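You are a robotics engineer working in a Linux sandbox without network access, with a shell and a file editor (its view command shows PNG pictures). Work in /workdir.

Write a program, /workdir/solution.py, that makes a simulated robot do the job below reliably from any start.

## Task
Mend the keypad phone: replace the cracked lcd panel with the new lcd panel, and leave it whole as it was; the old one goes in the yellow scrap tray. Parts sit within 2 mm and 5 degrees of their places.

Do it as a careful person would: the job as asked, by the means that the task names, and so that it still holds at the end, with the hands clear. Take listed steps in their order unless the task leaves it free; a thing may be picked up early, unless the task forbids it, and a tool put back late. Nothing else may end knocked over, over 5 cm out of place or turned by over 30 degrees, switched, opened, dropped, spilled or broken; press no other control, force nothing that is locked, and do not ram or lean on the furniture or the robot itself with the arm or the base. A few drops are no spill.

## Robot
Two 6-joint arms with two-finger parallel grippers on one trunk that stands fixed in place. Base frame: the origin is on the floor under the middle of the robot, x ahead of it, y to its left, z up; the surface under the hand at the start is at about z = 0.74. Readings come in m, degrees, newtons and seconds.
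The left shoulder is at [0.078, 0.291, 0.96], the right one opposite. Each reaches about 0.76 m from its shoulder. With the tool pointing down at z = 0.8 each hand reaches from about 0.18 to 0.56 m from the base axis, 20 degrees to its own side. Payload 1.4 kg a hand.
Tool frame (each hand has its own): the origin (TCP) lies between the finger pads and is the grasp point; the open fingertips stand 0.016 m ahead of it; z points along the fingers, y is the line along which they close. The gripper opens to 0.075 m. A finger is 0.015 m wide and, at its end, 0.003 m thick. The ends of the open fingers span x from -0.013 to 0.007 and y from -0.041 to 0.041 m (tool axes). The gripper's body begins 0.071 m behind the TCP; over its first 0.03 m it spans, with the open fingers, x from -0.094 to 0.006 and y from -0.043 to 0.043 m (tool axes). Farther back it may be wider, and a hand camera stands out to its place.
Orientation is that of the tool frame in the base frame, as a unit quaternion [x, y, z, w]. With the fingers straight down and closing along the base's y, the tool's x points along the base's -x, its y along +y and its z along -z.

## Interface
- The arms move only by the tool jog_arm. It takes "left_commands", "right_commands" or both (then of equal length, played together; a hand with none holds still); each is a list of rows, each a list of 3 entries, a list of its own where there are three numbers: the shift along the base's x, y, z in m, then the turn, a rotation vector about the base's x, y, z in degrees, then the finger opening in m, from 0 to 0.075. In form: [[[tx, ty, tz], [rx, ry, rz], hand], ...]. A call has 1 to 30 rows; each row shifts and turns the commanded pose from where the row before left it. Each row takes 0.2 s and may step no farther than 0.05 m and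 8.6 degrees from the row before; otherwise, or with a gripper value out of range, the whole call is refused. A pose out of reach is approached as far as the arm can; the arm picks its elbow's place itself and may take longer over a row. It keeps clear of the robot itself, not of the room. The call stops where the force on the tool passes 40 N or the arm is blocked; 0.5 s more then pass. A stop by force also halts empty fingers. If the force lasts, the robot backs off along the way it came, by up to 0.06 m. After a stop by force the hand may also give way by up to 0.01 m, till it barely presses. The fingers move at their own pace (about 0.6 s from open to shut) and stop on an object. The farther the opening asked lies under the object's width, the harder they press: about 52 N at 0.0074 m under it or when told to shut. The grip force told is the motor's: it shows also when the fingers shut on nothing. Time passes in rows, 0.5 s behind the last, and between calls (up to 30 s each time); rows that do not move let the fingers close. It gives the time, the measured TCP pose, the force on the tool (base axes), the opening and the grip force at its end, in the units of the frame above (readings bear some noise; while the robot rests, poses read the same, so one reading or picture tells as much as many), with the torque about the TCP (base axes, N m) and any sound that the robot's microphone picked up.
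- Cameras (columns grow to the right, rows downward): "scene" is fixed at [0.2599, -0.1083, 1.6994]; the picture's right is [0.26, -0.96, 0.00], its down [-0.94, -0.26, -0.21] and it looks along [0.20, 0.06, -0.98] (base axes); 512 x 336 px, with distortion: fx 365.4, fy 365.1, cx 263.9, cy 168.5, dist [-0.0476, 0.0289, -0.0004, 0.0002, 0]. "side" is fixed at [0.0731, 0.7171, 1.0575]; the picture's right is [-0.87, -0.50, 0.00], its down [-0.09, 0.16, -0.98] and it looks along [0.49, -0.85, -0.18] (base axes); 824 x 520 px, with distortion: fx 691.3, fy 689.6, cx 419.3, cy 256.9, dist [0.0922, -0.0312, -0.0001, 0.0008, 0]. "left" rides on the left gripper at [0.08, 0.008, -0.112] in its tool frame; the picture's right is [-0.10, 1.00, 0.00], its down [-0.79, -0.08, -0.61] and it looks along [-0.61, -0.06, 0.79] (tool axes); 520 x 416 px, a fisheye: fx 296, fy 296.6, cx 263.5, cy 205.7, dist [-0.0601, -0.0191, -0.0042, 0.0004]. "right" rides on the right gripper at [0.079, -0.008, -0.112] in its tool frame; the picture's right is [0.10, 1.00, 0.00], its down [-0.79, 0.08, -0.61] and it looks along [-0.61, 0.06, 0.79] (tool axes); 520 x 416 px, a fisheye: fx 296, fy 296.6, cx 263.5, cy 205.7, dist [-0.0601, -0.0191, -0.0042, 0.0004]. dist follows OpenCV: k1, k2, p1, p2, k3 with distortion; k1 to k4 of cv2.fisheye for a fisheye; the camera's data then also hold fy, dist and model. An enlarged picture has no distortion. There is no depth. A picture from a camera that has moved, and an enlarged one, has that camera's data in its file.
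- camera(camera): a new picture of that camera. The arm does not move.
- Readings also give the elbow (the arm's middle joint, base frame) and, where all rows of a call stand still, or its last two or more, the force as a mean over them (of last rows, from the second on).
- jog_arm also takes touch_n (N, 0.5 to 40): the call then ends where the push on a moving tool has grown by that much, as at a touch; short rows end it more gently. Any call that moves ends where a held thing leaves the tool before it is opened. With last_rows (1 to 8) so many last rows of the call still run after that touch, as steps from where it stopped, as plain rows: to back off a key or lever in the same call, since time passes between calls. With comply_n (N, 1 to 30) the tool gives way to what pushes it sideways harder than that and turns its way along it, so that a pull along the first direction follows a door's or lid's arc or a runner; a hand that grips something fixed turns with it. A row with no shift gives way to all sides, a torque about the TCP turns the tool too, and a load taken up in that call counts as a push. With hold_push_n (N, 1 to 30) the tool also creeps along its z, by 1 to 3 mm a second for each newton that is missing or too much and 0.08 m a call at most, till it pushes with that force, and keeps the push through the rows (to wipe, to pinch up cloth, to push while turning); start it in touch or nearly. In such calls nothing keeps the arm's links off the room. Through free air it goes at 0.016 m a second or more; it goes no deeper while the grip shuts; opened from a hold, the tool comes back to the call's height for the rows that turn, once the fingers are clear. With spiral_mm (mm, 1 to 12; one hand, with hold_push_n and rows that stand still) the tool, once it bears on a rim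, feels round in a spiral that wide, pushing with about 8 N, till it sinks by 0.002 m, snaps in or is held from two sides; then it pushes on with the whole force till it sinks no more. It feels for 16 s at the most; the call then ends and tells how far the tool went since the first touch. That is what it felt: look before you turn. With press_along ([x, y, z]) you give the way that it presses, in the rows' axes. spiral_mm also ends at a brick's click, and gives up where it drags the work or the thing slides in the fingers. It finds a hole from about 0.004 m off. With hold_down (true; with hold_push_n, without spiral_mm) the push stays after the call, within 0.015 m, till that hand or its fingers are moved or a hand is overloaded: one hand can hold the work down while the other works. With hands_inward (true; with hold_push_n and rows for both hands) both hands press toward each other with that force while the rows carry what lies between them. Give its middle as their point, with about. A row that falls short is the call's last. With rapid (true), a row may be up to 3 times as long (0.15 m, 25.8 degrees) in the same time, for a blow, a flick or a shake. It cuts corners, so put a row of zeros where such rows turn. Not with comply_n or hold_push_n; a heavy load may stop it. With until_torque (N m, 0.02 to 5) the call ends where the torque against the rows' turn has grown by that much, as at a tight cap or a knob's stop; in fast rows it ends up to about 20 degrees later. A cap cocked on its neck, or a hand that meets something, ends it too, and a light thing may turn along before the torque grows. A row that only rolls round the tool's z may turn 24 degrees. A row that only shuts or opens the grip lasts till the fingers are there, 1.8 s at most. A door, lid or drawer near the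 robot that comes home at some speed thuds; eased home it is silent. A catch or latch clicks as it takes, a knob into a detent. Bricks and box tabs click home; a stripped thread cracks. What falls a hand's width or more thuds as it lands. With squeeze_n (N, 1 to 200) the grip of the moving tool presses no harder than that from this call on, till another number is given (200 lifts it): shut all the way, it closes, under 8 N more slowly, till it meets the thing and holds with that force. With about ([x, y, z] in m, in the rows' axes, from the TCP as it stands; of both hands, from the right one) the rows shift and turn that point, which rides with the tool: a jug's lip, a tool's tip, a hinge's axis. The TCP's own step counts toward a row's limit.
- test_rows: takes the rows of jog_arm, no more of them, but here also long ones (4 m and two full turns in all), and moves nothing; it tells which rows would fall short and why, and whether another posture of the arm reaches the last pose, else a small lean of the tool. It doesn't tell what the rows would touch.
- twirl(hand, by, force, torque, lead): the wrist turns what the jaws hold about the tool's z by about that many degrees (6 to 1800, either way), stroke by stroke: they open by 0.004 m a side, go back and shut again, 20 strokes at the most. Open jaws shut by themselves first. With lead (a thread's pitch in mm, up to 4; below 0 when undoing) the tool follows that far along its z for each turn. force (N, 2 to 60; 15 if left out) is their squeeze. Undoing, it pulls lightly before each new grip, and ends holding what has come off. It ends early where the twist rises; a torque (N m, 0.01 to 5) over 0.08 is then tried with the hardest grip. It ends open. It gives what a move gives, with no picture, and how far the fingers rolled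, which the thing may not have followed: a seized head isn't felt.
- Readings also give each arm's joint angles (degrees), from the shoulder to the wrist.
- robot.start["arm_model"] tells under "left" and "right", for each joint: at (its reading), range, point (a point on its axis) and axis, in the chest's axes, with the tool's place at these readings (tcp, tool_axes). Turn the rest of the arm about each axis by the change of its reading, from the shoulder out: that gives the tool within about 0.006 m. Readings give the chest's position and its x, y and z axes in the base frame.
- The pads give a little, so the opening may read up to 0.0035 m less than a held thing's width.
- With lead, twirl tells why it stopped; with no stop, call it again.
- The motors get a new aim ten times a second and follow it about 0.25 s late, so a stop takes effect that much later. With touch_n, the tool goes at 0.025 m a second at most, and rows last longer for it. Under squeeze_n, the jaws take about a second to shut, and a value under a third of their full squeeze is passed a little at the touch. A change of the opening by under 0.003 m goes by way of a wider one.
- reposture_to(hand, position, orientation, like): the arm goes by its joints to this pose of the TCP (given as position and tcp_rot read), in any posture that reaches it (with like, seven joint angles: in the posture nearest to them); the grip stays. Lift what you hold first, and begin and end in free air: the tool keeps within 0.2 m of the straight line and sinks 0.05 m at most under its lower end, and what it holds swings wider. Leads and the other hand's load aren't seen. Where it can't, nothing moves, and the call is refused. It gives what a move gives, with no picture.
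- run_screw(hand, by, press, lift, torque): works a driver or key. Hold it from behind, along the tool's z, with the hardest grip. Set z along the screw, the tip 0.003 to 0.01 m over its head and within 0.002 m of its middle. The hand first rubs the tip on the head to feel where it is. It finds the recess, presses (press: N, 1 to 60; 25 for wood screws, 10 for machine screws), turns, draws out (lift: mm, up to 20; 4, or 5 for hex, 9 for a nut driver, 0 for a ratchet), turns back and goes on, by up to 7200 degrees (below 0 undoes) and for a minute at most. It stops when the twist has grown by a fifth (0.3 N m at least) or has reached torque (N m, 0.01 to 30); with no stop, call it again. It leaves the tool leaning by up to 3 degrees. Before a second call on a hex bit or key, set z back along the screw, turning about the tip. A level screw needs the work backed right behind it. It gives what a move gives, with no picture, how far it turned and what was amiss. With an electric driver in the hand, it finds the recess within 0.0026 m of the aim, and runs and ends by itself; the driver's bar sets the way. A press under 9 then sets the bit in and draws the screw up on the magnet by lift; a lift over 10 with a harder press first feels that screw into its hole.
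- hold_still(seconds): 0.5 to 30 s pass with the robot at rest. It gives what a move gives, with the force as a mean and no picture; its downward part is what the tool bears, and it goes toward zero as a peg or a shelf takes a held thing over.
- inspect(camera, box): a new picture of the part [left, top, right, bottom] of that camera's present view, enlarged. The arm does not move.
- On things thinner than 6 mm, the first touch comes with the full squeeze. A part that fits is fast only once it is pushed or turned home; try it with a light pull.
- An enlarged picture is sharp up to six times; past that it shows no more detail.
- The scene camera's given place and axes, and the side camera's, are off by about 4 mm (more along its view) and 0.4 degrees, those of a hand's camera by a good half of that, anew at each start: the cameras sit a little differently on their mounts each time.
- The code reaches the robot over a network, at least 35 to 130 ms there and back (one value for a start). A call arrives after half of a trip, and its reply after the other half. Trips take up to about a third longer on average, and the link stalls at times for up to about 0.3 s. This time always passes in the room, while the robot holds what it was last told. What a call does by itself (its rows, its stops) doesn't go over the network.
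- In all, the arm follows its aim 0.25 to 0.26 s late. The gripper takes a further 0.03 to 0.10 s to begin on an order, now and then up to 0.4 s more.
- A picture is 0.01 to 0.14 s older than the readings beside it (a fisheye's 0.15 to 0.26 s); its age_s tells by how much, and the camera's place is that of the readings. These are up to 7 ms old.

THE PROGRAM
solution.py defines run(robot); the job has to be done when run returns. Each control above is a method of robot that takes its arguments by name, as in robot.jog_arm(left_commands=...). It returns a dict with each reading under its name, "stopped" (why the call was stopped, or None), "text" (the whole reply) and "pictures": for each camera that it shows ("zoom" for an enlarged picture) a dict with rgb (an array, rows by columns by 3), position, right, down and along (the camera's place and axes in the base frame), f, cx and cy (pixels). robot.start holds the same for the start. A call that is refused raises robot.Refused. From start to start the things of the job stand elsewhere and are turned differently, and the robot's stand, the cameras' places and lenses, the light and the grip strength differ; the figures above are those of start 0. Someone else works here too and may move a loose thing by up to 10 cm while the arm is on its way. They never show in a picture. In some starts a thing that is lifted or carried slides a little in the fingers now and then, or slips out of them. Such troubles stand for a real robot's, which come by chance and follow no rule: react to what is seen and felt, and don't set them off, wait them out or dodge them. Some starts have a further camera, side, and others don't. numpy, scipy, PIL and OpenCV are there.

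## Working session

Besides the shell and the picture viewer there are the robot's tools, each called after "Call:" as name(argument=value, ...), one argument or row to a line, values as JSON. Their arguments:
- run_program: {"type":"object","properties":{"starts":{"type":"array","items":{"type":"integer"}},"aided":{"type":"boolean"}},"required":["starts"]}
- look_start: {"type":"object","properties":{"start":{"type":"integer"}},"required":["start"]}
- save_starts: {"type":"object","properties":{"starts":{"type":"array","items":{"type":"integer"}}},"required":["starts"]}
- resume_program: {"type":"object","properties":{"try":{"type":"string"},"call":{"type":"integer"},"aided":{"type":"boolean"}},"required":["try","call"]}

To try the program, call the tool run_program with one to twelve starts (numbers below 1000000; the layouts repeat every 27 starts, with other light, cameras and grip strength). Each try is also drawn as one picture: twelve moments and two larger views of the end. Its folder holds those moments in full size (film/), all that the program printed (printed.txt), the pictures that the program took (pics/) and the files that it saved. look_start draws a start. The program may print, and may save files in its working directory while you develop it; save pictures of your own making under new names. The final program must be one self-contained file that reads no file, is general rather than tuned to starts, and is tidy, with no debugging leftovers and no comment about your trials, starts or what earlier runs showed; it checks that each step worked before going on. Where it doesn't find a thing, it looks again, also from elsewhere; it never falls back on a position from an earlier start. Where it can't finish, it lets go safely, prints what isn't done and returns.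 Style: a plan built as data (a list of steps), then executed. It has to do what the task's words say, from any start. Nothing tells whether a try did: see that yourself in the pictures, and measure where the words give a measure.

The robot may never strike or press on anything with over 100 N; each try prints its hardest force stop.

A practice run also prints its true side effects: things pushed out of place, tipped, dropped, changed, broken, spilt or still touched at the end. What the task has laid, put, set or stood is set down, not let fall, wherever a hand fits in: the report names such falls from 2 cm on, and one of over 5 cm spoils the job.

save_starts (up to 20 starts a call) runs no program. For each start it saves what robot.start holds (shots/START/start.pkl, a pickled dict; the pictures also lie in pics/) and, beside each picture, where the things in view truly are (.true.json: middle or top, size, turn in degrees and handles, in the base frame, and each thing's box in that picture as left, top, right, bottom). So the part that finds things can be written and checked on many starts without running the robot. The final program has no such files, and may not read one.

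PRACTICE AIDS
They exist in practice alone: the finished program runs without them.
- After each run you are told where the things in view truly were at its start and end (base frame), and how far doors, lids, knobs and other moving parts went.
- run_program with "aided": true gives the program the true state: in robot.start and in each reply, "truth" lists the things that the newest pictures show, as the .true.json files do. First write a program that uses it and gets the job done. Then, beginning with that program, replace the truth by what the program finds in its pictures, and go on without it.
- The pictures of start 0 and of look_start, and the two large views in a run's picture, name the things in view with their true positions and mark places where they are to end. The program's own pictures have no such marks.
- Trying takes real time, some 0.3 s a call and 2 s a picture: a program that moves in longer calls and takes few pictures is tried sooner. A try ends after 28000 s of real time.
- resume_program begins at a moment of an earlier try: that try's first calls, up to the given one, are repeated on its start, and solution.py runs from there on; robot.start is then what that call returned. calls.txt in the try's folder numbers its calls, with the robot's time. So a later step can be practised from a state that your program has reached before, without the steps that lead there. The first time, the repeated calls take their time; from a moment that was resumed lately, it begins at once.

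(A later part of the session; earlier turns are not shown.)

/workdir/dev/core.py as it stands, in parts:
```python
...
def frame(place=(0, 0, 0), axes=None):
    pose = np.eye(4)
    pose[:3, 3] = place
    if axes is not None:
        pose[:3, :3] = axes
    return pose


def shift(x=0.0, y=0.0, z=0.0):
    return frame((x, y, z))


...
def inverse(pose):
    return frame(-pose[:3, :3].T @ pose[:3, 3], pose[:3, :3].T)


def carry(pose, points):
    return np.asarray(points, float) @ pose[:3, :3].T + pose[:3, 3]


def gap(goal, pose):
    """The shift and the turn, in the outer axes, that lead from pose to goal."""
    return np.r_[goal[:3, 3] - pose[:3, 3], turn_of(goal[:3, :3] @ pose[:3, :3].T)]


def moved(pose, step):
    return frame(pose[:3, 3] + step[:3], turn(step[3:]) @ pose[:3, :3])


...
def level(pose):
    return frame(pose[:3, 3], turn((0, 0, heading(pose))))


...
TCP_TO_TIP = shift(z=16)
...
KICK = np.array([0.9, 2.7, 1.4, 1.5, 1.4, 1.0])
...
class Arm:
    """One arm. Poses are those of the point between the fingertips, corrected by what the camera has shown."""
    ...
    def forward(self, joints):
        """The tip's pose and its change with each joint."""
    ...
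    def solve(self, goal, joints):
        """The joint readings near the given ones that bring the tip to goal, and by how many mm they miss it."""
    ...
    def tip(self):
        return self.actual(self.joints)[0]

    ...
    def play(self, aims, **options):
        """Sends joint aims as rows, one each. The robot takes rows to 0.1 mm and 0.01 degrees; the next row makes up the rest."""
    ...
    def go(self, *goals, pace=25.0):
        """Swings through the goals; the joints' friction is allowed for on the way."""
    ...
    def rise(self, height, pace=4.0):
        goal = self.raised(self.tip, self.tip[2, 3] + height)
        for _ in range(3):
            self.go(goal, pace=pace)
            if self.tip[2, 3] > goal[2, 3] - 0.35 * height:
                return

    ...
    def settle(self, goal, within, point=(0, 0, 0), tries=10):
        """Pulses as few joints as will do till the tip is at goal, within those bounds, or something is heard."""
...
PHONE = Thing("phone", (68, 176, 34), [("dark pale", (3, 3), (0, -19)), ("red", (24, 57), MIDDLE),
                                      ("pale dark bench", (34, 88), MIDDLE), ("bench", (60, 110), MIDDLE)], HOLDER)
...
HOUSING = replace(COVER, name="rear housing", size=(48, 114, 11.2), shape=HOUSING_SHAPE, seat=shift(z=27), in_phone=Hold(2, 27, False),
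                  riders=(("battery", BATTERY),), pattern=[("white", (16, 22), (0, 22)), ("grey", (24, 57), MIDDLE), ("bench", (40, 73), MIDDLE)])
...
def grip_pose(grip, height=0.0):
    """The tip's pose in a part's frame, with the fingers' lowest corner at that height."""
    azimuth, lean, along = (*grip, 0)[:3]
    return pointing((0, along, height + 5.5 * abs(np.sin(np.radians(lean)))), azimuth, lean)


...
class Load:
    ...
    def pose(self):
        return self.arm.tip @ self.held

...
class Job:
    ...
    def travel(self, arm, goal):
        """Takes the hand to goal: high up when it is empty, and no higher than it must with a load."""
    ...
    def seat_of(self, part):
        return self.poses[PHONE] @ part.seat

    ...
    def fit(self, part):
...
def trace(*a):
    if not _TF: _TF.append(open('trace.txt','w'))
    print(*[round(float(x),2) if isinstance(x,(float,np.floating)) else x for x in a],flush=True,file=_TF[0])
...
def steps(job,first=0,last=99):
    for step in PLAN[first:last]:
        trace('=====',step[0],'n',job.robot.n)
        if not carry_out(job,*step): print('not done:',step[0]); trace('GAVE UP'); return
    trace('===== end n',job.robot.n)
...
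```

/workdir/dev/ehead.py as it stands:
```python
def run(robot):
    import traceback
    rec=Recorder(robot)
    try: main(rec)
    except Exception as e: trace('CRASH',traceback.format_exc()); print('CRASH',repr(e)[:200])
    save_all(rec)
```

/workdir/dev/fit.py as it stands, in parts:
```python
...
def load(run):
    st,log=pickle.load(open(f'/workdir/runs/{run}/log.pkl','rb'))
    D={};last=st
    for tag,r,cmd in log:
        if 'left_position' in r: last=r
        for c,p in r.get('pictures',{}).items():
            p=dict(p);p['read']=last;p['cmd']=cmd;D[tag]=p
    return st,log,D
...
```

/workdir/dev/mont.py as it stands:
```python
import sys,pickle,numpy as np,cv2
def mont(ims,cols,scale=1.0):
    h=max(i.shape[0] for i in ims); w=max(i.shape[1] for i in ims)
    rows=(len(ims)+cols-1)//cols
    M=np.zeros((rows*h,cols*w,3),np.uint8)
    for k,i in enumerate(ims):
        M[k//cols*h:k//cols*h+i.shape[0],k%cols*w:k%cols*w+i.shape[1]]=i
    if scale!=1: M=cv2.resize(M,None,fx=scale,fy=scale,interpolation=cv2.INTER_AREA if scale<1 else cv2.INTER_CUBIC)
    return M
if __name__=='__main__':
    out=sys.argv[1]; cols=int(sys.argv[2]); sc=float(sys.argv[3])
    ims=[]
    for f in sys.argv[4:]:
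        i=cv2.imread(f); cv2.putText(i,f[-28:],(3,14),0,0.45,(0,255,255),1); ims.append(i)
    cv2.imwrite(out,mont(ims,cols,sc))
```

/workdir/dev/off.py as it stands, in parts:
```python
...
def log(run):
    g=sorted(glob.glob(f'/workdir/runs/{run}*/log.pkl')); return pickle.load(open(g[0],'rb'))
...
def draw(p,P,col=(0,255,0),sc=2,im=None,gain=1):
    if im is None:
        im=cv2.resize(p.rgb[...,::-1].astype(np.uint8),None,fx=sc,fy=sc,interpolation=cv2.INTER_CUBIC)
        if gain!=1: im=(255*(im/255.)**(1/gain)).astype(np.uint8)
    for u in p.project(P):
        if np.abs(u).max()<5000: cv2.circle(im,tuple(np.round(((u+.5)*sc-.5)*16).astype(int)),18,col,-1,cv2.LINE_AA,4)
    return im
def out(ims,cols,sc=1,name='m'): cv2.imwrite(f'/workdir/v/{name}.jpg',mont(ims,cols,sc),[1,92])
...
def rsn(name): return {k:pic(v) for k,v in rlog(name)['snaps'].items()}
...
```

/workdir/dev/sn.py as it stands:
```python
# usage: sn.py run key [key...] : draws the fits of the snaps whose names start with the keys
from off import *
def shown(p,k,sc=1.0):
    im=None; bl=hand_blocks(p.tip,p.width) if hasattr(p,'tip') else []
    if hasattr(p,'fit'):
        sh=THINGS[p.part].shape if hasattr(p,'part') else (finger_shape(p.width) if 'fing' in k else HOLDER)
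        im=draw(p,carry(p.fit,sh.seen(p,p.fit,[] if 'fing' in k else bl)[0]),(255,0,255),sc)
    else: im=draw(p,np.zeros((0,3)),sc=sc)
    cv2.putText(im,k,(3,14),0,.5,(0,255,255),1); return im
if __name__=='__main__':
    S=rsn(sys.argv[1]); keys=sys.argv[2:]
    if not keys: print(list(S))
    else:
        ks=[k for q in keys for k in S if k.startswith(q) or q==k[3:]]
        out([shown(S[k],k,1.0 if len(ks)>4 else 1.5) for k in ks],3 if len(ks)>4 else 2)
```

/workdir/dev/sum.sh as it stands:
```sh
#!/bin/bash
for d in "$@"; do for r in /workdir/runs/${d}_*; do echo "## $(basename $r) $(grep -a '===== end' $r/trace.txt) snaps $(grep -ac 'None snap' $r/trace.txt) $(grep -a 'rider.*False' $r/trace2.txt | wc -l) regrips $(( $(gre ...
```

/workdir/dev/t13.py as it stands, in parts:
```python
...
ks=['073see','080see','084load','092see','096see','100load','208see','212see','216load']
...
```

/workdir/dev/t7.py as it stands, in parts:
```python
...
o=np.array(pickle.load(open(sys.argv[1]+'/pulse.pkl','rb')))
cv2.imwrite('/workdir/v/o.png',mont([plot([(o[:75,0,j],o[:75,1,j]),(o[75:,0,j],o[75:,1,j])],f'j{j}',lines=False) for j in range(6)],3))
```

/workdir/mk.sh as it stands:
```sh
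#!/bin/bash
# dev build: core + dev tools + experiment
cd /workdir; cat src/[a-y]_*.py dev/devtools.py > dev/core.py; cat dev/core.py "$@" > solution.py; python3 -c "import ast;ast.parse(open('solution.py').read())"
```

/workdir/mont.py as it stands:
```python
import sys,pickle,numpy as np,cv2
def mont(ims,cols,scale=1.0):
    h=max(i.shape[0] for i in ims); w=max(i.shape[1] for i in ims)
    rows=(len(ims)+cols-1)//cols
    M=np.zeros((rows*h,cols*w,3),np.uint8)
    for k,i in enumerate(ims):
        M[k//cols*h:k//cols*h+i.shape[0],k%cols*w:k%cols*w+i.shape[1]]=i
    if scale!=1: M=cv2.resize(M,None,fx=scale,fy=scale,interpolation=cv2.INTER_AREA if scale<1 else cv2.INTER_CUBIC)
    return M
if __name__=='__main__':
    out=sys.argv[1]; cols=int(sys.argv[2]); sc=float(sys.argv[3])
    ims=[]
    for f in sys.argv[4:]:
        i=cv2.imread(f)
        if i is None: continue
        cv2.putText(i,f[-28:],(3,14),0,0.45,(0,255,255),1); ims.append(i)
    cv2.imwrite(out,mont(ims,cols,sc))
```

Call:
run_program(
  starts=[49,46],
)

```text
start 49: the program ran to its end; ended at 261 s after 188 calls; force stops 0; side effects: none; picture: runs/059_start49/film.png
truly, at the start (base frame, m): new lcd panel middle [0.534, -0.025, 0.742], turned -53.0 degrees; front housing middle [0.53, 0.143, 0.768], turned -90.0 degrees; rear housing middle [0.53, 0.143, 0.772], turned -90.0 degrees; red back cover middle [0.53, 0.143, 0.777], turned -90.0 degrees; scrap tray top [0.387, 0.174, 0.744], turned -116.0 degrees; yellow scrap tray middle [0.387, 0.174, 0.752], turned -116.0 degrees; purple cell middle [0.455, -0.183, 0.772], turned 98.0 degrees; purple cell middle [0.455, -0.233, 0.772], turned 145.0 degrees; purple cell middle [0.505, -0.182, 0.772], turned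 -90.0 degrees; purple cell middle [0.455, -0.282, 0.772], turned -168.0 degrees; purple cell middle [0.505, -0.233, 0.772], turned -43.0 degrees; purple cell middle [0.505, -0.282, 0.772], turned 4.0 degrees; purple cell middle [0.455, -0.333, 0.772], turned -121.0 degrees; purple cell middle [0.505, -0.333, 0.772], turned 51.0 degrees; blue control board middle [0.59, -0.257, 0.755], turned -92.0 degrees
truly, at the end (base frame, m): new lcd panel middle [0.534, -0.025, 0.742], turned -53.0 degrees; tiny loudspeaker middle [0.471, 0.103, 0.742], turned -102.0 degrees; front housing middle [0.53, 0.143, 0.768], turned -90.0 degrees; rear housing middle [0.53, 0.143, 0.772], turned -90.0 degrees; red back cover middle [0.53, 0.143, 0.777], turned -90.0 degrees; scrap tray top [0.387, 0.174, 0.744], turned -116.0 degrees; yellow scrap tray middle [0.387, 0.174, 0.752], turned -116.0 degrees; leaflet middle [0.829, 0.077, 0.873], turned -91.0 degrees; purple cell middle [0.505, -0.182, 0.772], turned -90.0 degrees; purple cell middle [0.455, -0.183, 0.772], turned 98.0 degrees; purple cell middle [0.455, -0.333, 0.772], turned -121.0 degrees; purple cell middle [0.455, -0.282, 0.772], turned -168.0 degrees; purple cell middle [0.505, -0.233, 0.772], turned -43.0 degrees; power bank base middle [0.515, -0.453, 0.794], turned -90.0 degrees; purple cell middle [0.505, -0.333, 0.772], turned 51.0 degrees; purple cell middle [0.455, -0.233, 0.772], turned 145.0 degrees
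take off the cover: the rear housing came off with the cover

start 46: the program ran to its end; ended at 401 s after 301 calls; force stops 0; side effects: none; picture: runs/059_start46/film.png
truly, at the start (base frame, m): new lcd panel middle [0.41, -0.064, 0.742], turned -101.0 degrees; front housing middle [0.53, 0.042, 0.768], turned -90.0 degrees; rear housing middle [0.53, 0.042, 0.772], turned -90.0 degrees; red back cover middle [0.53, 0.042, 0.777], turned -90.0 degrees; scrap tray top [0.595, -0.143, 0.744], turned -108.0 degrees; purple cell middle [0.455, -0.283, 0.772], turned 98.0 degrees; purple cell middle [0.505, -0.283, 0.772], turned -90.0 degrees; purple cell middle [0.455, -0.333, 0.772], turned 145.0 degrees; purple cell middle [0.505, -0.333, 0.772], turned -43.0 degrees; purple cell middle [0.455, -0.383, 0.772], turned -168.0 degrees; yellow scrap tray middle [0.595, -0.143, 0.752], turned -108.0 degrees; purple cell middle [0.505, -0.383, 0.772], turned 4.0 degrees; purple cell middle [0.455, -0.433, 0.772], turned -121.0 degrees; purple cell middle [0.505, -0.433, 0.772], turned 51.0 degrees; blue control board middle [0.59, -0.358, 0.755], turned -92.0 degrees
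truly, at the end (base frame, m): new lcd panel middle [0.41, -0.064, 0.742], turned -101.0 degrees; tiny loudspeaker middle [0.474, 0.014, 0.742], turned -98.0 degrees; front housing middle [0.53, 0.042, 0.768], turned -90.0 degrees; rear housing middle [0.53, 0.042, 0.772], turned -90.0 degrees; red back cover middle [0.53, 0.042, 0.777], turned -90.0 degrees; scrap tray top [0.595, -0.143, 0.744], turned -108.0 degrees; yellow scrap tray middle [0.595, -0.143, 0.752], turned -108.0 degrees; leaflet middle [0.805, 0.043, 0.873], turned -93.0 degrees; purple cell middle [0.455, -0.433, 0.772], turned -121.0 degrees; purple cell middle [0.455, -0.383, 0.772], turned -168.0 degrees; purple cell middle [0.505, -0.283, 0.772], turned -90.0 degrees; purple cell middle [0.455, -0.283, 0.772], turned 98.0 degrees; purple cell middle [0.455, -0.333, 0.772], turned 145.0 degrees; purple cell middle [0.505, -0.433, 0.772], turned 51.0 degrees; purple cell middle [0.505, -0.383, 0.772], turned 4.0 degrees; purple cell middle [0.505, -0.333, 0.772], turned -43.0 degrees
take off the cover: the rear housing came off with the cover
snap the cover on: the fingers do not get beside the cover
```

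```bash
cd /workdir; dev/sum.sh 059; for s in 46 49; do grep -a "=====\|grip\|call\|load\|TROUBLE" runs/059_start$s/trace.txt | sed 's/  */ /g; s/\[ /[/g' | cut -c1-150 | head -48; done
```

```text
## 059_start46 ===== end n 15
===== end n 166
===== end n 301 snaps 6 0 regrips -1
TROUBLE take off the cover the rear housing came off with the cover n 103
TROUBLE snap the cover on the fingers do not get beside the cover n 258
## 059_start49 ===== end n 17
===== end n 124
===== end n 188 snaps 3 0 regrips 0
TROUBLE take off the cover the rear housing came off with the cover n 75
===== find the phone, the scrap tray and the new panel n 0
===== end n 15
===== take off the cover n 15
 grip 47.6 n 28 [-0.05 0.25 -0.50 0.48 -0.23 -0.12]
 [call 29] None pop, pop
 load cover 0.87 87 w 47.6 moved [-0.01 -0.00 0.09 -0.03 -0.11 0.04] held [0.01 -0.70 -1.20 -0.47 0.09 0.04]
 [call 32] None snap
 [call 33] None pop
 load cover 0.86 88 w 47.6 moved [-0.02 -0.04 0.05 -0.10 -0.09 0.03] held [0.02 -0.65 -1.26 -0.37 0.19 0.01]
 [call 37] None snap
 grip 47.7 n 51 [0.43 1.74 -0.66 -0.98 -0.30 0.27]
 load cover 0.88 80 w 47.7 moved [-0.00 0.07 -0.13 0.05 -0.05 0.08] held [-0.00 -1.07 0.44 0.92 0.37 -0.27]
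 load cover 0.88 80 w 47.7 moved [0.02 0.04 -0.02 0.07 0.15 0.01] held [-0.03 -1.11 0.46 0.84 0.22 -0.28]
 [call 100] None snap
TROUBLE take off the cover the rear housing came off with the cover n 103
 grip 47.3 n 125 [-0.36 -1.30 0.10 0.22 0.08 0.00]
 [call 126] None pop
 load cover 0.86 79 w 47.3 moved [0.01 -0.00 0.04 -0.03 -0.08 0.03] held [-0.01 1.71 1.67 -0.20 -0.05 0.02]
 load cover 0.92 83 w 47.3 moved [-0.06 -0.04 0.05 -0.54 -0.06 -0.02] held [0.04 1.74 1.63 0.34 0.01 -0.01]
===== take off the rear housing n 140
 grip 47.3 n 154 [0.31 0.40 -0.30 0.09 0.23 0.12]
 [call 155] None pop
 load rear housing 0.86 134 w 47.3 moved [-0.12 -0.04 0.03 -0.04 -0.05 0.07] held [0.11 0.07 2.11 -0.09 -0.30 -0.03]
 load rear housing 0.92 142 w 47.3 moved [-0.02 -0.09 0.16 -0.09 0.02 -0.02] held [0.11 0.16 1.96 -0.00 -0.33 -0.02]
===== end n 166
===== snap the rear housing on n 166
 grip 47.1 n 178 [-1.43 -0.28 -1.05 -0.62 -0.01 -0.15]
 load rear housing 0.8 123 w 47.1 moved [0.18 0.61 0.55 -0.18 0.37 0.46] held [-0.17 0.80 0.68 1.01 -0.09 -0.34]
 load rear housing 0.83 127 w 47.1 moved [-0.00 0.04 -0.03 0.03 -0.01 -0.01] held [-0.16 0.76 0.71 0.98 -0.08 -0.33]
 [call 221] None snap
 [call 222] None pop
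 load rear housing 0.83 127 w 47.1 moved [-0.17 0.08 -0.02 0.42 -0.19 0.23] held [0.02 0.69 0.73 0.56 0.10 -0.56]
 [call 233] None snap
===== snap the cover on n 237
TROUBLE snap the cover on the fingers do not get beside the cover n 258
 grip 47.6 n 273 [-3.18 -0.28 -0.45 -0.42 -0.21 -0.30]
 load cover 0.93 93 w 47.6 moved [0.02 -0.20 0.64 0.10 0.58 0.34] held [-0.01 0.74 0.60 -4.52 0.01 -0.16]
 load cover 0.9 90 w 47.6 moved [0.02 0.01 -0.06 0.01 0.17 -0.03] held [-0.04 0.73 0.66 -4.53 -0.16 -0.14]
 [call 295] None snap
===== end n 301
===== find the phone, the scrap tray and the new panel n 0
===== end n 17
===== take off the cover n 17
 grip 47.6 n 29 [-0.11 0.54 0.16 -0.43 -0.27 0.16]
 [call 30] None pop
 load cover 0.68 71 w 47.6 moved [0.00 0.02 0.16 0.05 0.22 0.11] held [-0.01 -0.29 -2.01 0.42 0.18 -0.25]
 load cover 0.83 86 w 47.6 moved [-0.05 -0.10 0.11 -0.16 -0.29 -0.03] held [0.02 -0.18 -2.12 0.57 0.47 -0.23]
 grip 47.7 n 55 [-0.10 0.07 -0.07 -0.30 -0.70 0.10]
 load cover 0.87 79 w 47.7 moved [0.03 0.04 -0.06 0.00 -0.03 0.10] held [-0.04 -0.48 -0.44 0.32 0.80 -0.31]
 load cover 0.83 75 w 47.7 moved [-0.08 0.15 0.31 0.76 0.92 0.23] held [0.06 -0.64 -0.75 -0.43 -0.13 -0.55]
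 [call 72] None snap
TROUBLE take off the cover the rear housing came off with the cover n 75
 grip 47.5 n 88 [0.10 -0.29 -0.82 -0.25 0.08 -0.05]
 [call 89] None pop
 load cover 0.8 78 w 47.5 moved [-0.10 -0.06 0.24 -0.08 -0.12 0.05] held [0.11 0.20 2.65 0.24 0.08 0.01]
 load cover 0.87 84 w 47.5 moved [0.05 -0.05 0.05 -0.08 0.03 0.07] held [0.05 0.24 2.61 0.32 0.04 -0.07]
===== take off the rear housing n 101
 grip 47.5 n 112 [-0.07 0.87 -0.42 -0.07 0.16 0.03]
 [call 113] None pop
 load rear housing 0.9 139 w 47.5 moved [-0.13 -0.10 0.20 -0.06 0.10 0.05] held [0.13 -0.60 2.25 0.14 -0.18 -0.04]
 load rear housing 0.92 142 w 47.5 moved [0.02 -0.03 0.05 -0.04 -0.15 -0.01] held [0.11 -0.57 2.20 0.18 -0.03 -0.04]
===== end n 124
===== snap the rear housing on n 124
 grip 47.2 n 137 [-1.75 0.02 -1.08 1.18 -0.26 0.25]
 load rear housing 0.85 134 w 47.2 moved [0.17 0.28 0.44 0.07 -0.08 0.14] held [-0.16 0.66 0.74 -1.21 0.17 -0.22]
 load rear housing 0.82 128 w 47.2 moved [0.03 0.01 -0.02 0.01 -0.10 -0.02] held [-0.19 0.65 0.76 -1.23 0.27 -0.19]
 [call 151] None snap
===== snap the cover on n 154
 grip 47.2 n 171 [1.73 0.49 -0.32 -0.28 -0.06 0.38]
 load cover 0.89 80 w 47.2 moved [-0.00 -0.15 0.98 0.27 -0.36 0.01] held [-0.00 -0.47 -0.28 0.06 -0.07 -0.33]
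 load cover 0.81 73 w 47.2 moved [-0.20 0.19 0.56 1.07 1.02 0.35] held [0.20 -0.68 -0.83 -1.01 -1.10 -0.68]
 [call 185] None snap
===== end n 188
```

```bash
cd /workdir/dev && python3 - <<'E'
from sn import *
ims=[]
for run in ('059_start49','059_start46'):
    S=rsn(run); ks=[k for k in S if ('phone' in k or 'load' in k) and int(k[:3])>20]
    print(ks)
    pick=ks[1:9]
    for k in pick:
        im=draw(S[k],np.zeros((0,3)),sc=1.0); im=cv2.resize(im,(360,int(360*im.shape[0]/im.shape[1]))); cv2.putText(im,k,(3,14),0,.5,(0,255,255),1); ims.append(im)
out(ims,4)
E
```

```text
['022phone', '027phone', '033load', '036load', '057load', '060load', '061phone', '066phone', '070phone', '075phone', '079phone', '083phone', '086phone', '090load', '093load', '103phone', '107phone', '110phone', '114load', '116load', '139load', '141load', '142phone', '149phone', '154phone', '173load', '176load', '177phone', '183phone', '188phone']
['023phone', '026phone', '031load', '034load', '053load', '056load', '057phone', '065phone', '073phone', '079phone', '087phone', '091phone', '103phone', '107phone', '115phone', '123phone', '128load', '131load', '142phone', '149phone', '152phone', '156load', '158load', '180load', '182load', '183phone', '191phone', '199phone', '207phone', '211phone', '219phone', '224load', '225phone', '228phone', '237phone', '275load', '278load', '279phone', '286phone', '294phone', '296phone', '301phone']
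```

View /workdir/v/m.jpg

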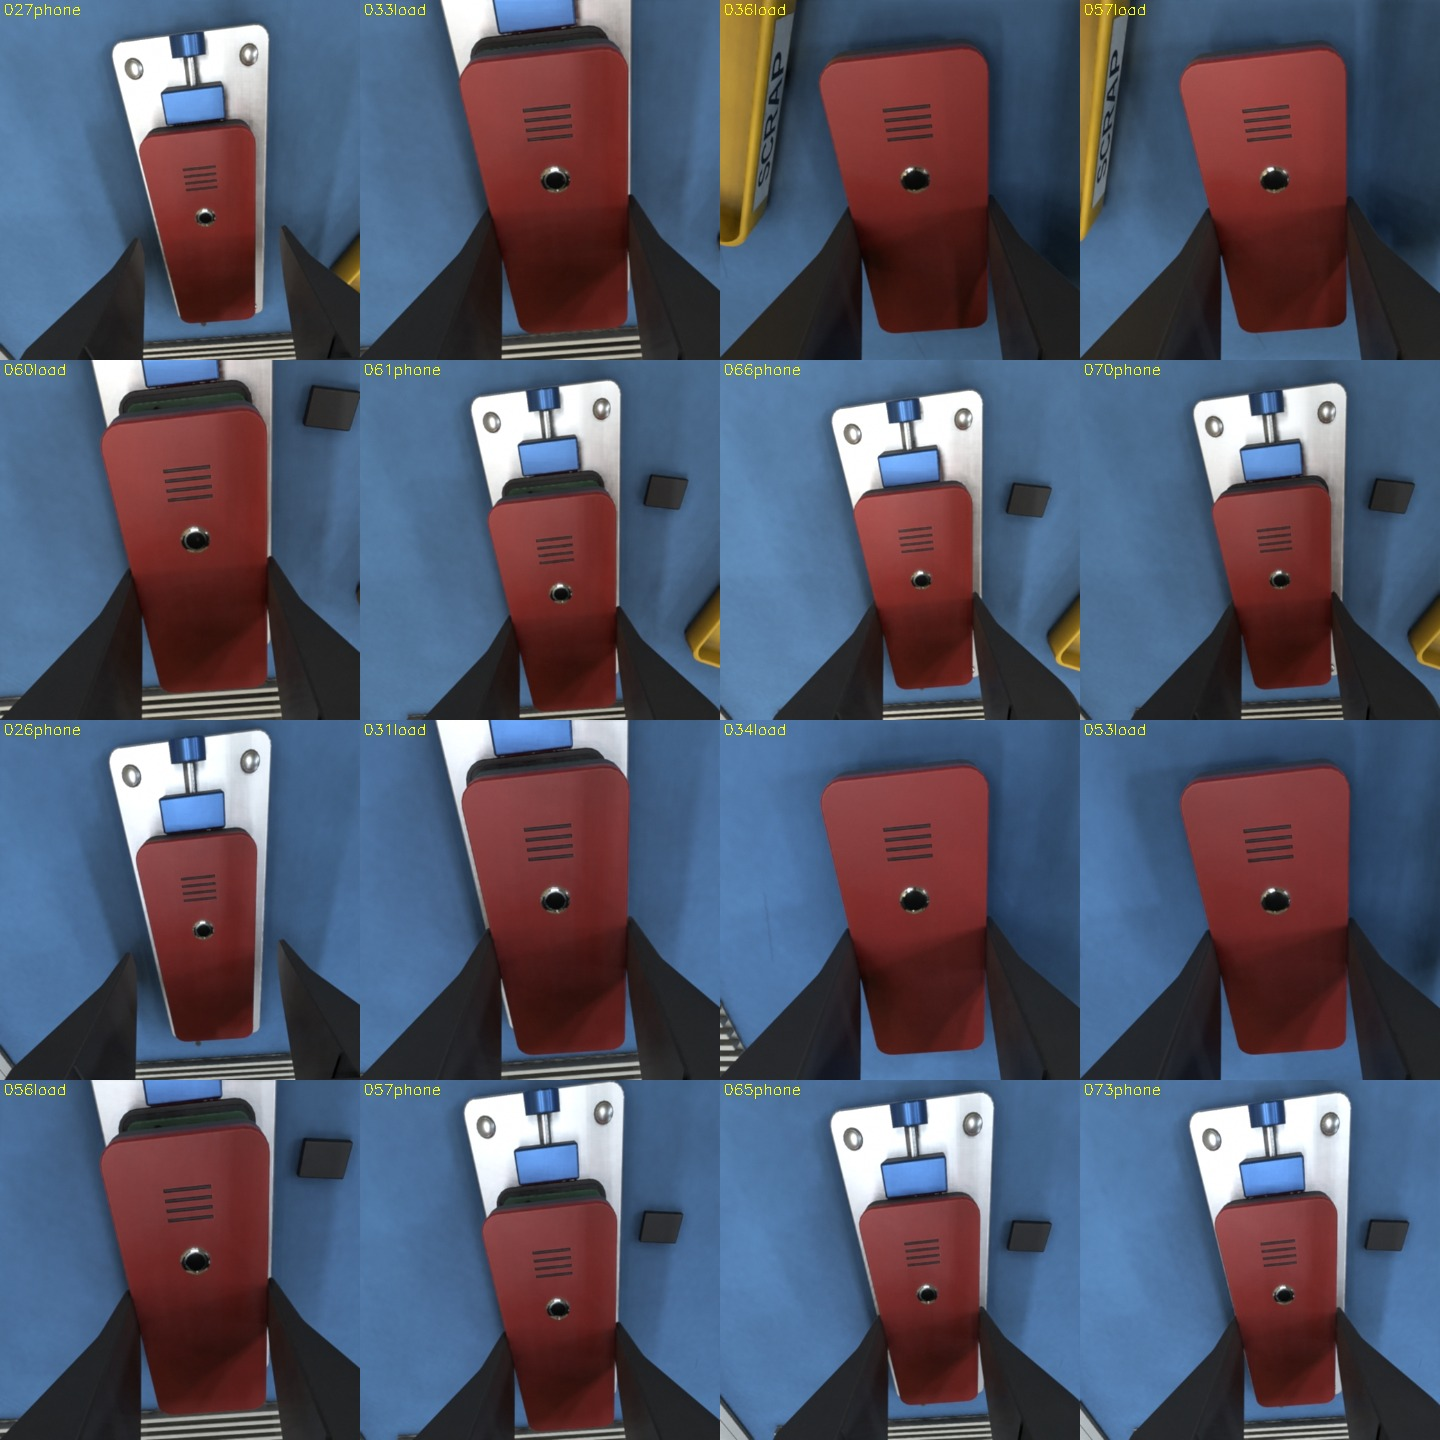

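```bash
cd /workdir/dev && python3 - <<'E'
from sn import *
for run in sorted(glob.glob('/workdir/runs/05[4-9]*')):
    try: S=rsn(run.split('/')[-1])
    except Exception as e: continue
    o=[]
    prev=None
    for k,p in S.items():
        if 'load' in k and getattr(p,'part','') in('rear housing','back','cover') and p.fit[0,3]>500 and prev is not None and 'see' in prev: o.append('%s %s %.1f'%(k[:3],p.part[:6],p.fit[2,3]-740))
        prev=k
    print(run.split('/')[-1],o)
E
cat > /workdir/dev/e28.py <<'E'
def main(robot):
    job=robot.job=Job(robot); steps(job,0,1)
    arm=job.arms[0]; play=Arm.play
    def slow(self,aims,**o):
        aims=np.array(aims)
        for i in range(0,len(aims),2):
            play(self,aims[i:i+2],**o); trace('   at',carry(inverse(job.poses[PHONE]),self.tip[:3,3]),'q',self.joints[1:4],'aim-q',(self.aim-self.joints)[1:4],'lag',self.lag[1:4],'bias',self.bias[1:4])
    hold=job.seat_of(HOUSING)@grip_pose((270,0),2)
    for i in range(2):
        a=shift(z=32)@hold; b=shift(-140,75,32)@hold
        job.travel(arm,a); arm.settle(a,(2,2,2,2,2,2)); arm.rise(14); a=level(a)@frame(axes=level(a)[:3,:3].T@a[:3,:3]); a=shift(z=arm.tip[2,3]-a[2,3])@a; b=shift(-140,75,0)@a
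        trace('OUT',carry(inverse(job.poses[PHONE]),arm.tip[:3,3]))
        Arm.play=slow; arm.go(b,pace=14); trace('BACK'); arm.go(a,pace=14); Arm.play=play
E
cd /workdir; ./mk.sh dev/ehead.py dev/e28.py
```

```text
054_start39 ['028 cover 53.7', '058 rear h 40.6']
055_start40 ['028 cover 48.8', '052 rear h 40.3']
055_start41 ['028 cover 49.2', '057 rear h 41.9']
055_start42 ['029 cover 48.7', '055 rear h 42.4']
055_start43 ['031 cover 47.3', '058 rear h 40.9']
055_start44 ['032 cover 48.3', '059 rear h 41.3']
055_start45 ['026 cover 47.3', '053 rear h 39.3']
055_start46 ['028 cover 47.0', '053 rear h 27.8']
055_start47 ['035 cover 53.1', '060 rear h 42.0']
055_start48 ['033 cover 51.1', '065 rear h 42.8']
055_start49 ['034 cover 47.2']
055_start50 ['029 cover 49.0', '054 rear h 43.0']
055_start51 ['029 cover 49.3', '055 rear h 41.8']
056_start46 ['034 back 40.4', '120 back 43.1', '376 back 47.6']
057_start41 ['031 back 41.6', '082 back 40.7', '148 back 43.1']
057_start46 ['034 back 39.3', '128 back 40.1']
057_start48 ['039 back 41.7', '108 back 42.8', '181 back 41.4']
057_start49 ['032 back 46.2', '087 back 41.7', '146 back 40.4']
059_start46 ['031 cover 48.1', '128 cover 53.1', '156 rear h 41.4']
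059_start49 ['033 cover 51.2', '090 cover 47.8', '114 rear h 40.0']
```

Call:
run_program(
  starts=[41,49],
)

```text
start 41: the program ran to its end; ended at 80 s after 63 calls; force stops 0; side effects: none; picture: runs/060_start41/film.png
truly, at the start (base frame, m): new lcd panel middle [0.448, -0.047, 0.742], turned -57.0 degrees; front housing middle [0.53, 0.042, 0.768], turned -90.0 degrees; rear housing middle [0.53, 0.042, 0.772], turned -90.0 degrees; red back cover middle [0.53, 0.042, 0.777], turned -90.0 degrees; scrap tray top [0.575, -0.107, 0.744], turned -96.0 degrees; purple cell middle [0.455, -0.283, 0.772], turned 98.0 degrees; purple cell middle [0.455, -0.333, 0.772], turned 145.0 degrees; purple cell middle [0.505, -0.283, 0.772], turned -90.0 degrees; purple cell middle [0.505, -0.333, 0.772], turned -43.0 degrees; purple cell middle [0.455, -0.383, 0.772], turned -168.0 degrees; yellow scrap tray middle [0.575, -0.107, 0.752], turned -96.0 degrees; purple cell middle [0.505, -0.383, 0.772], turned 4.0 degrees; purple cell middle [0.455, -0.433, 0.772], turned -121.0 degrees; purple cell middle [0.505, -0.433, 0.772], turned 51.0 degrees; blue control board middle [0.59, -0.358, 0.755], turned -92.0 degrees
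truly, at the end (base frame, m): new lcd panel middle [0.448, -0.047, 0.742], turned -57.0 degrees; front housing middle [0.53, 0.042, 0.768], turned -90.0 degrees; rear housing middle [0.53, 0.042, 0.772], turned -90.0 degrees; red back cover middle [0.53, 0.042, 0.777], turned -90.0 degrees; scrap tray top [0.575, -0.107, 0.744], turned -96.0 degrees; yellow scrap tray middle [0.575, -0.107, 0.752], turned -96.0 degrees; leaflet middle [0.793, 0.026, 0.873], turned -93.0 degrees; purple cell middle [0.455, -0.433, 0.772], turned -121.0 degrees; purple cell middle [0.505, -0.283, 0.772], turned -90.0 degrees; purple cell middle [0.455, -0.383, 0.772], turned -168.0 degrees; purple cell middle [0.455, -0.283, 0.772], turned 98.0 degrees; purple cell middle [0.455, -0.333, 0.772], turned 145.0 degrees; purple cell middle [0.505, -0.433, 0.772], turned 51.0 degrees; purple cell middle [0.505, -0.383, 0.772], turned 4.0 degrees; purple cell middle [0.505, -0.333, 0.772], turned -43.0 degrees; power bank base middle [0.515, -0.553, 0.794], turned -90.0 degrees

start 49: the program ran to its end; ended at 73 s after 58 calls; force stops 0; side effects: none; picture: runs/060_start49/film.png
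truly, at the start (base frame, m): new lcd panel middle [0.534, -0.025, 0.742], turned -53.0 degrees; front housing middle [0.53, 0.143, 0.768], turned -90.0 degrees; rear housing middle [0.53, 0.143, 0.772], turned -90.0 degrees; red back cover middle [0.53, 0.143, 0.777], turned -90.0 degrees; scrap tray top [0.387, 0.174, 0.744], turned -116.0 degrees; yellow scrap tray middle [0.387, 0.174, 0.752], turned -116.0 degrees; purple cell middle [0.455, -0.183, 0.772], turned 98.0 degrees; purple cell middle [0.455, -0.233, 0.772], turned 145.0 degrees; purple cell middle [0.505, -0.182, 0.772], turned -90.0 degrees; purple cell middle [0.455, -0.282, 0.772], turned -168.0 degrees; purple cell middle [0.505, -0.233, 0.772], turned -43.0 degrees; purple cell middle [0.505, -0.282, 0.772], turned 4.0 degrees; purple cell middle [0.455, -0.333, 0.772], turned -121.0 degrees; purple cell middle [0.505, -0.333, 0.772], turned 51.0 degrees; blue control board middle [0.59, -0.257, 0.755], turned -92.0 degrees
truly, at the end (base frame, m): new lcd panel middle [0.534, -0.025, 0.742], turned -53.0 degrees; front housing middle [0.53, 0.143, 0.768], turned -90.0 degrees; rear housing middle [0.53, 0.143, 0.772], turned -90.0 degrees; red back cover middle [0.53, 0.143, 0.777], turned -90.0 degrees; scrap tray top [0.387, 0.174, 0.744], turned -116.0 degrees; yellow scrap tray middle [0.387, 0.174, 0.752], turned -116.0 degrees; leaflet middle [0.829, 0.077, 0.873], turned -91.0 degrees; purple cell middle [0.505, -0.182, 0.772], turned -90.0 degrees; purple cell middle [0.455, -0.183, 0.772], turned 98.0 degrees; purple cell middle [0.455, -0.333, 0.772], turned -121.0 degrees; purple cell middle [0.455, -0.282, 0.772], turned -168.0 degrees; purple cell middle [0.505, -0.233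, 0.772], turned -43.0 degrees; power bank base middle [0.515, -0.453, 0.794], turned -90.0 degrees; purple cell middle [0.505, -0.333, 0.772], turned 51.0 degrees; purple cell middle [0.455, -0.233, 0.772], turned 145.0 degrees; purple cell middle [0.505, -0.282, 0.772], turned 4.0 degrees
```

```bash
cd /workdir; for s in 41 49; do grep -a "OUT\|BACK\|  at" runs/060_start$s/trace.txt | sed 's/  */ /g; s/\[ /[/g' | cut -c1-150 | head -24; done
```

```text
OUT [2.10 -0.02 77.49]
 at [-7.38 7.45 68.49] q [66.68 36.90 78.31] aim-q [-2.34 0.58 -1.08] lag [1.56 1.11 0.59] bias [0.11 -0.34 0.20]
 at [-17.46 14.37 73.40] q [59.57 49.59 71.81] aim-q [-2.04 1.01 -0.78] lag [1.56 1.11 0.59] bias [0.11 -0.34 0.20]
 at [-37.40 25.50 75.36] q [52.70 62.01 66.61] aim-q [-1.96 1.28 -1.37] lag [1.56 1.11 0.59] bias [0.11 -0.34 0.20]
 at [-62.18 38.98 76.03] q [45.74 74.45 61.44] aim-q [-1.89 1.29 -1.66] lag [1.56 1.11 0.59] bias [0.11 -0.34 0.20]
 at [-89.10 51.37 76.63] q [38.48 86.99 55.51] aim-q [-1.72 1.05 -0.83] lag [1.56 1.11 0.59] bias [0.11 -0.34 0.20]
 at [-124.27 68.96 76.63] q [31.07 99.18 51.30] aim-q [-1.68 0.98 -1.28] lag [1.56 1.11 0.59] bias [0.11 -0.34 0.20]
 at [-139.72 77.31 77.82] q [26.90 105.47 48.37] aim-q [-1.35 0.70 -0.47] lag [1.56 1.11 0.59] bias [0.11 -0.34 0.20]
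 at [-139.88 76.00 77.43] q [27.01 105.40 48.29] aim-q [0.10 -0.35 0.19] lag [1.56 1.11 0.59] bias [0.11 -0.34 0.20]
BACK
 at [-118.78 65.83 75.85] q [31.53 98.71 50.28] aim-q [1.04 -0.86 1.03] lag [1.56 1.11 0.59] bias [0.11 -0.34 0.20]
 at [-85.15 48.03 77.55] q [38.61 86.61 54.81] aim-q [1.46 -1.12 1.35] lag [1.56 1.11 0.59] bias [0.11 -0.34 0.20]
 at [-56.68 32.47 77.93] q [45.75 74.09 60.12] aim-q [1.51 -1.11 1.35] lag [1.56 1.11 0.59] bias [0.11 -0.34 0.20]
 at [-33.23 19.52 77.45] q [52.70 61.62 65.62] aim-q [1.56 -1.30 1.53] lag [1.56 1.11 0.59] bias [0.11 -0.34 0.20]
 at [-15.14 9.59 77.65] q [59.41 48.99 71.58] aim-q [1.73 -1.57 1.58] lag [1.56 1.11 0.59] bias [0.11 -0.34 0.20]
 at [-2.50 2.00 77.88] q [66.17 35.89 78.02] aim-q [1.90 -1.84 1.59] lag [1.56 1.11 0.59] bias [0.11 -0.34 0.20]
 at [-0.16 -0.41 78.20] q [69.70 28.82 82.03] aim-q [2.01 -1.97 1.12] lag [1.56 1.11 0.59] bias [0.11 -0.34 0.20]
 at [-0.10 0.78 78.66] q [69.41 29.29 81.88] aim-q [0.73 -1.34 0.68] lag [1.56 1.11 0.59] bias [0.11 -0.34 0.20]
OUT [-8.83 3.95 71.96]
 at [-16.77 9.72 69.10] q [64.33 41.31 77.30] aim-q [-2.69 1.46 -1.56] lag [1.64 1.10 0.71] bias [-0.23 -0.62 0.43]
 at [-30.98 18.59 72.53] q [57.10 54.40 71.00] aim-q [-2.39 1.63 -1.81] lag [1.64 1.10 0.71] bias [-0.23 -0.62 0.43]
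 at [-51.01 30.65 74.27] q [49.99 67.19 65.11] aim-q [-2.23 1.71 -2.08] lag [1.64 1.10 0.71] bias [-0.23 -0.62 0.43]
 at [-78.20 45.07 75.66] q [42.08 80.97 58.78] aim-q [-1.41 0.61 -1.56] lag [1.64 1.10 0.71] bias [-0.23 -0.62 0.43]
 at [-107.27 60.00 75.60] q [34.92 93.17 53.46] aim-q [-1.56 0.92 -1.66] lag [1.64 1.10 0.71] bias [-0.23 -0.62 0.43]
OUT [0.46 0.63 70.48]
 at [-6.07 5.78 71.66] q [53.47 61.79 65.31] aim-q [-2.52 1.40 -1.38] lag [1.76 0.70 0.90] bias [-0.38 -0.31 0.19]
 at [-23.67 19.20 72.90] q [47.90 71.72 60.82] aim-q [-2.19 1.07 -1.27] lag [1.76 0.70 0.90] bias [-0.38 -0.31 0.19]
 at [-44.15 33.89 74.36] q [42.31 81.36 56.65] aim-q [-1.87 0.87 -1.26] lag [1.76 0.70 0.90] bias [-0.38 -0.31 0.19]
 at [-68.58 47.05 74.89] q [36.64 90.98 52.61] aim-q [-1.58 0.55 -1.16] lag [1.76 0.70 0.90] bias [-0.38 -0.31 0.19]
 at [-94.40 58.53 74.97] q [31.11 100.10 48.88] aim-q [-1.57 0.62 -1.11] lag [1.76 0.70 0.90] bias [-0.38 -0.31 0.19]
 at [-122.63 69.55 75.61] q [25.40 108.91 45.71] aim-q [-1.57 0.88 -1.29] lag [1.76 0.70 0.90] bias [-0.38 -0.31 0.19]
 at [-135.59 74.71 74.86] q [22.61 113.33 43.63] aim-q [-1.72 0.94 -0.75] lag [1.76 0.70 0.90] bias [-0.38 -0.31 0.19]
 at [-135.78 73.51 74.49] q [22.69 113.30 43.60] aim-q [-0.05 0.26 0.18] lag [1.76 0.70 0.90] bias [-0.38 -0.31 0.19]
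BACK
 at [-120.89 69.58 72.87] q [25.89 108.90 45.02] aim-q [1.16 -1.01 1.16] lag [1.69 0.82 0.90] bias [-0.31 -0.19 0.19]
 at [-93.49 57.64 72.41] q [31.30 100.50 47.90] aim-q [1.50 -1.50 1.58] lag [1.69 0.82 0.90] bias [-0.31 -0.19 0.19]
 at [-66.55 43.67 71.88] q [37.01 91.14 51.54] aim-q [1.33 -1.18 1.58] lag [1.69 0.82 0.90] bias [-0.31 -0.19 0.19]
 at [-43.94 30.94 72.25] q [42.26 81.98 55.60] aim-q [1.49 -1.19 1.43] lag [1.69 0.82 0.90] bias [-0.31 -0.19 0.19]
 at [-25.89 17.75 72.35] q [47.22 73.10 59.80] aim-q [1.83 -1.63 1.38] lag [1.69 0.82 0.90] bias [-0.31 -0.19 0.19]
 at [-6.79 3.69 71.56] q [52.85 62.98 64.21] aim-q [1.44 -0.98 1.35] lag [1.69 0.82 0.90] bias [-0.31 -0.19 0.19]
 at [-1.93 -2.00 70.21] q [55.41 58.50 66.70] aim-q [1.51 -1.33 1.13] lag [1.69 0.82 0.90] bias [-0.31 -0.19 0.19]
 at [-1.73 -1.25 70.43] q [55.37 58.51 66.73] aim-q [-0.15 -0.51 0.21] lag [1.69 0.82 0.90] bias [-0.31 -0.19 0.19]
OUT [-1.46 0.35 73.41]
 at [-7.69 5.81 74.18] q [53.58 60.98 66.59] aim-q [-2.46 1.26 -1.36] lag [1.73 0.80 0.90] bias [-0.40 -0.34 0.01]
 at [-24.17 19.98 76.69] q [48.12 70.42 62.52] aim-q [-2.32 1.59 -1.85] lag [1.73 0.80 0.90] bias [-0.40 -0.34 0.01]
 at [-44.58 34.49 77.06] q [42.49 80.37 57.99] aim-q [-2.05 1.22 -1.66] lag [1.73 0.80 0.90] bias [-0.40 -0.34 0.01]
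 at [-68.72 46.19 77.96] q [36.64 90.22 53.70] aim-q [-1.67 0.82 -1.47] lag [1.73 0.80 0.90] bias [-0.40 -0.34 0.01]
 at [-93.80 58.59 77.51] q [31.07 99.52 49.63] aim-q [-1.71 0.83 -1.23] lag [1.73 0.80 0.90] bias [-0.40 -0.34 0.01]
```

```bash
mkdir -p /workdir/v && cd /workdir/dev && cat > fr.py <<'E'
from off import *
import os
def collect(runs):
    P=[];G=[]
    for ri,run in enumerate(runs):
        d=pickle.load(open(run+'/log.pkl','rb')); L=d['log']; base=min(d['states'])
        class R: start=d['start']
        arms=[Arm(R,s) for s in ('left','right')]
        st={c:pickle.loads(v) for c,v in d['states'].items()}
        for c in st:
            if c+1 not in st or c-base>=len(L): continue
            n,kw,r=L[c-base]
            if n!='jog_arm' or r.get('stopped'): continue
            i='right_commands' in kw; a,b=st[c]['arms'][i],st[c+1]['arms'][i]; rows=kw[('left','right')[i]+'_commands']
            q0,q1=a['joints'],b['joints']; pose,sl=arms[i].forward(q1)
            # joint aims of the rows
            cmd=a['commanded']; aims=[]; q=q0
            for row in rows:
                cmd=moved(cmd,np.r_[np.array(row[0])*1000,row[1]])
                if len(rows)>6 and len(aims)<len(rows)-4: aims.append(None); continue
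                q=q1.copy()
                for _ in range(4):
                    p,s=arms[i].forward(q); q=q+np.linalg.solve(s,gap(cmd@TCP_TO_TIP,p))
                aims.append(q)
            rec=dict(run=ri,side=i,q0=q0,q1=q1,lever=sl[2],aims=aims,load=bool(st[c]['load']),z=pose[2,3],c=c,prev=a['aim'],model=(a['lag'],a['kick'],a['bias']))
            (P if len(rows)==2 else G).append(rec)
    return P,G
if __name__=='__main__':
    runs=[r for k in sys.argv[1:] for r in sorted(glob.glob('/workdir/runs/%s_*'%k)) if os.path.exists(r+'/log.pkl')]
    P,G=collect(runs); pickle.dump((runs,P,G),open('/workdir/v/fr.pkl','wb')); print(len(runs),len(P),len(G))
E
python3 fr.py 054 055 057 059 && python3 - <<'E'
from off import *
runs,P,G=pickle.load(open('/workdir/v/fr.pkl','rb'))
# go calls: last three rows = aims[-1], aims[-1], rest
for j in range(6):
    rows=[]
    for g in G:
        A=g['aims']
        if len(A)<6 or A[-4] is None or np.abs(A[-2]-A[-3]).max()>0.05: continue
        v=A[-3][j]-A[-4][j]
        if abs(v)<0.3 or abs(g['q1'][j]-g['q0'][j])<1.5: continue
        s=np.sign(v); rows.append((g['run']*2+g['side'],s,abs(g['lever'][j]),A[-2][j]-g['q1'][j],abs(v),g['lever'][j]))
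    R=np.array(rows); print('joint',j,len(R))
    edges=np.quantile(R[:,2],(0,.25,.5,.75,1))
    for lo,hi in zip(edges,edges[1:]):
        m=(R[:,2]>=lo)&(R[:,2]<=hi)
        print('   lever %.1f-%.1f'%(lo,hi),*['%+.2f±%.2f (%d, v %.1f)'%(np.median(R[m&(R[:,1]==s),3]),R[m&(R[:,1]==s),3].std(),(m&(R[:,1]==s)).sum(),np.median(R[m&(R[:,1]==s),4])) for s in (-1,1) if (m&(R[:,1]==s)).sum()])
E
```

```text
19 2165 2168
joint 0 140
   lever 0.0-0.0 -0.38±0.29 (139, v 6.5) -0.26±0.00 (1, v 0.4)
   lever 0.0-0.0 -0.38±0.29 (139, v 6.5) -0.26±0.00 (1, v 0.4)
   lever 0.0-0.0 -0.38±0.29 (139, v 6.5) -0.26±0.00 (1, v 0.4)
   lever 0.0-0.0 -0.38±0.29 (139, v 6.5) -0.26±0.00 (1, v 0.4)
joint 1 685
   lever 3.0-4.4 -1.03±0.30 (152, v 3.4) +0.76±0.37 (20, v 5.0)
   lever 4.4-6.7 -1.58±0.30 (92, v 0.7) +0.83±0.56 (80, v 3.0)
   lever 6.7-8.2 -2.02±0.46 (94, v 0.5) +1.06±0.48 (78, v 2.0)
   lever 8.2-11.1 -0.94±1.45 (78, v 0.6) +1.33±0.46 (94, v 0.9)
joint 2 644
   lever 2.4-3.6 -0.84±0.60 (42, v 0.6) +0.63±0.49 (119, v 3.2)
   lever 3.6-4.0 -0.90±0.60 (18, v 0.9) +0.81±0.37 (143, v 2.7)
   lever 4.0-4.6 -1.16±0.76 (78, v 0.5) +0.66±0.48 (83, v 2.8)
   lever 4.6-6.6 -1.04±0.74 (89, v 0.5) +0.69±0.72 (72, v 2.0)
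joint 3 854
   lever 0.0-0.2 -1.23±0.36 (89, v 4.0) +0.98±0.29 (125, v 0.7)
   lever 0.2-0.4 -1.30±0.56 (84, v 5.1) +1.04±0.35 (129, v 0.8)
   lever 0.4-0.6 -1.26±0.63 (99, v 4.2) +0.98±0.35 (114, v 0.9)
   lever 0.6-2.3 -1.31±0.38 (76, v 1.7) +1.00±0.34 (138, v 1.6)
joint 4 15
   lever 0.0-0.0 -1.15±0.00 (1, v 1.6) +0.73±0.09 (3, v 1.0)
   lever 0.0-0.1 -1.26±0.00 (1, v 1.6) +1.06±0.18 (3, v 1.7)
   lever 0.1-0.1 +0.78±0.15 (4, v 0.9)
   lever 0.1-1.5 -1.53±0.06 (2, v 4.3) +0.74±0.10 (2, v 0.5)
joint 5 117
   lever 0.0-0.0 -1.20±0.25 (26, v 3.5) +1.31±0.09 (4, v 7.3)
   lever 0.0-0.0 -1.36±0.29 (30, v 3.5)
   lever 0.0-0.0 -1.16±0.33 (29, v 3.1) +0.77±0.00 (1, v 2.6)
   lever 0.0-0.3 -1.07±0.42 (20, v 3.9) +1.26±0.69 (10, v 3.7)
```

```bash
cd /workdir/dev && python3 - <<'E'
from off import *
runs,P,G=pickle.load(open('/workdir/v/fr.pkl','rb'))
import matplotlib; matplotlib.use('Agg'); import matplotlib.pyplot as plt
fig,ax=plt.subplots(3,2,figsize=(15,13))
for k,j in enumerate((1,2,3)):
    R=np.array([(p['run']*2+p['side'],abs(p['lever'][j if j<3 else 1]),p['aims'][0][j]-p['q0'][j],p['aims'][1][j]-p['q0'][j],p['q1'][j]-p['q0'][j],p['q0'][2]) for p in P if abs(p['aims'][0][j]-p['aims'][1][j])>0.6*KICK[j] and abs(p['aims'][0][j]-p['q0'][j])>0.6*KICK[j]])
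    sc=ax[k,0].scatter(R[:,2],R[:,4],c=R[:,1],s=12,cmap='jet'); plt.colorbar(sc); ax[k,0].grid(); ax[k,0].set_title('joint %d: done vs peak, by lever'%j); ax[k,0].set_ylim(-2.5,2.5)
    # pulses where the joint was not pushed
    R=np.array([(p['run']*2+p['side'],abs(p['lever'][j if j<3 else 1]),p['aims'][0][j]-p['q0'][j],p['q1'][j]-p['q0'][j]) for p in P if abs(p['aims'][0][j]-p['aims'][1][j])<0.1])
    sc=ax[k,1].scatter(R[:,2],R[:,3],c=R[:,1],s=8,cmap='jet'); ax[k,1].grid(); ax[k,1].set_ylim(-1.5,1.5)
plt.tight_layout(); plt.savefig('/workdir/v/o.png',dpi=90)
E
```

```text
Traceback (most recent call last):
  File "<stdin>", line 3, in <module>
ModuleNotFoundError: No module named 'matplotlib'
```

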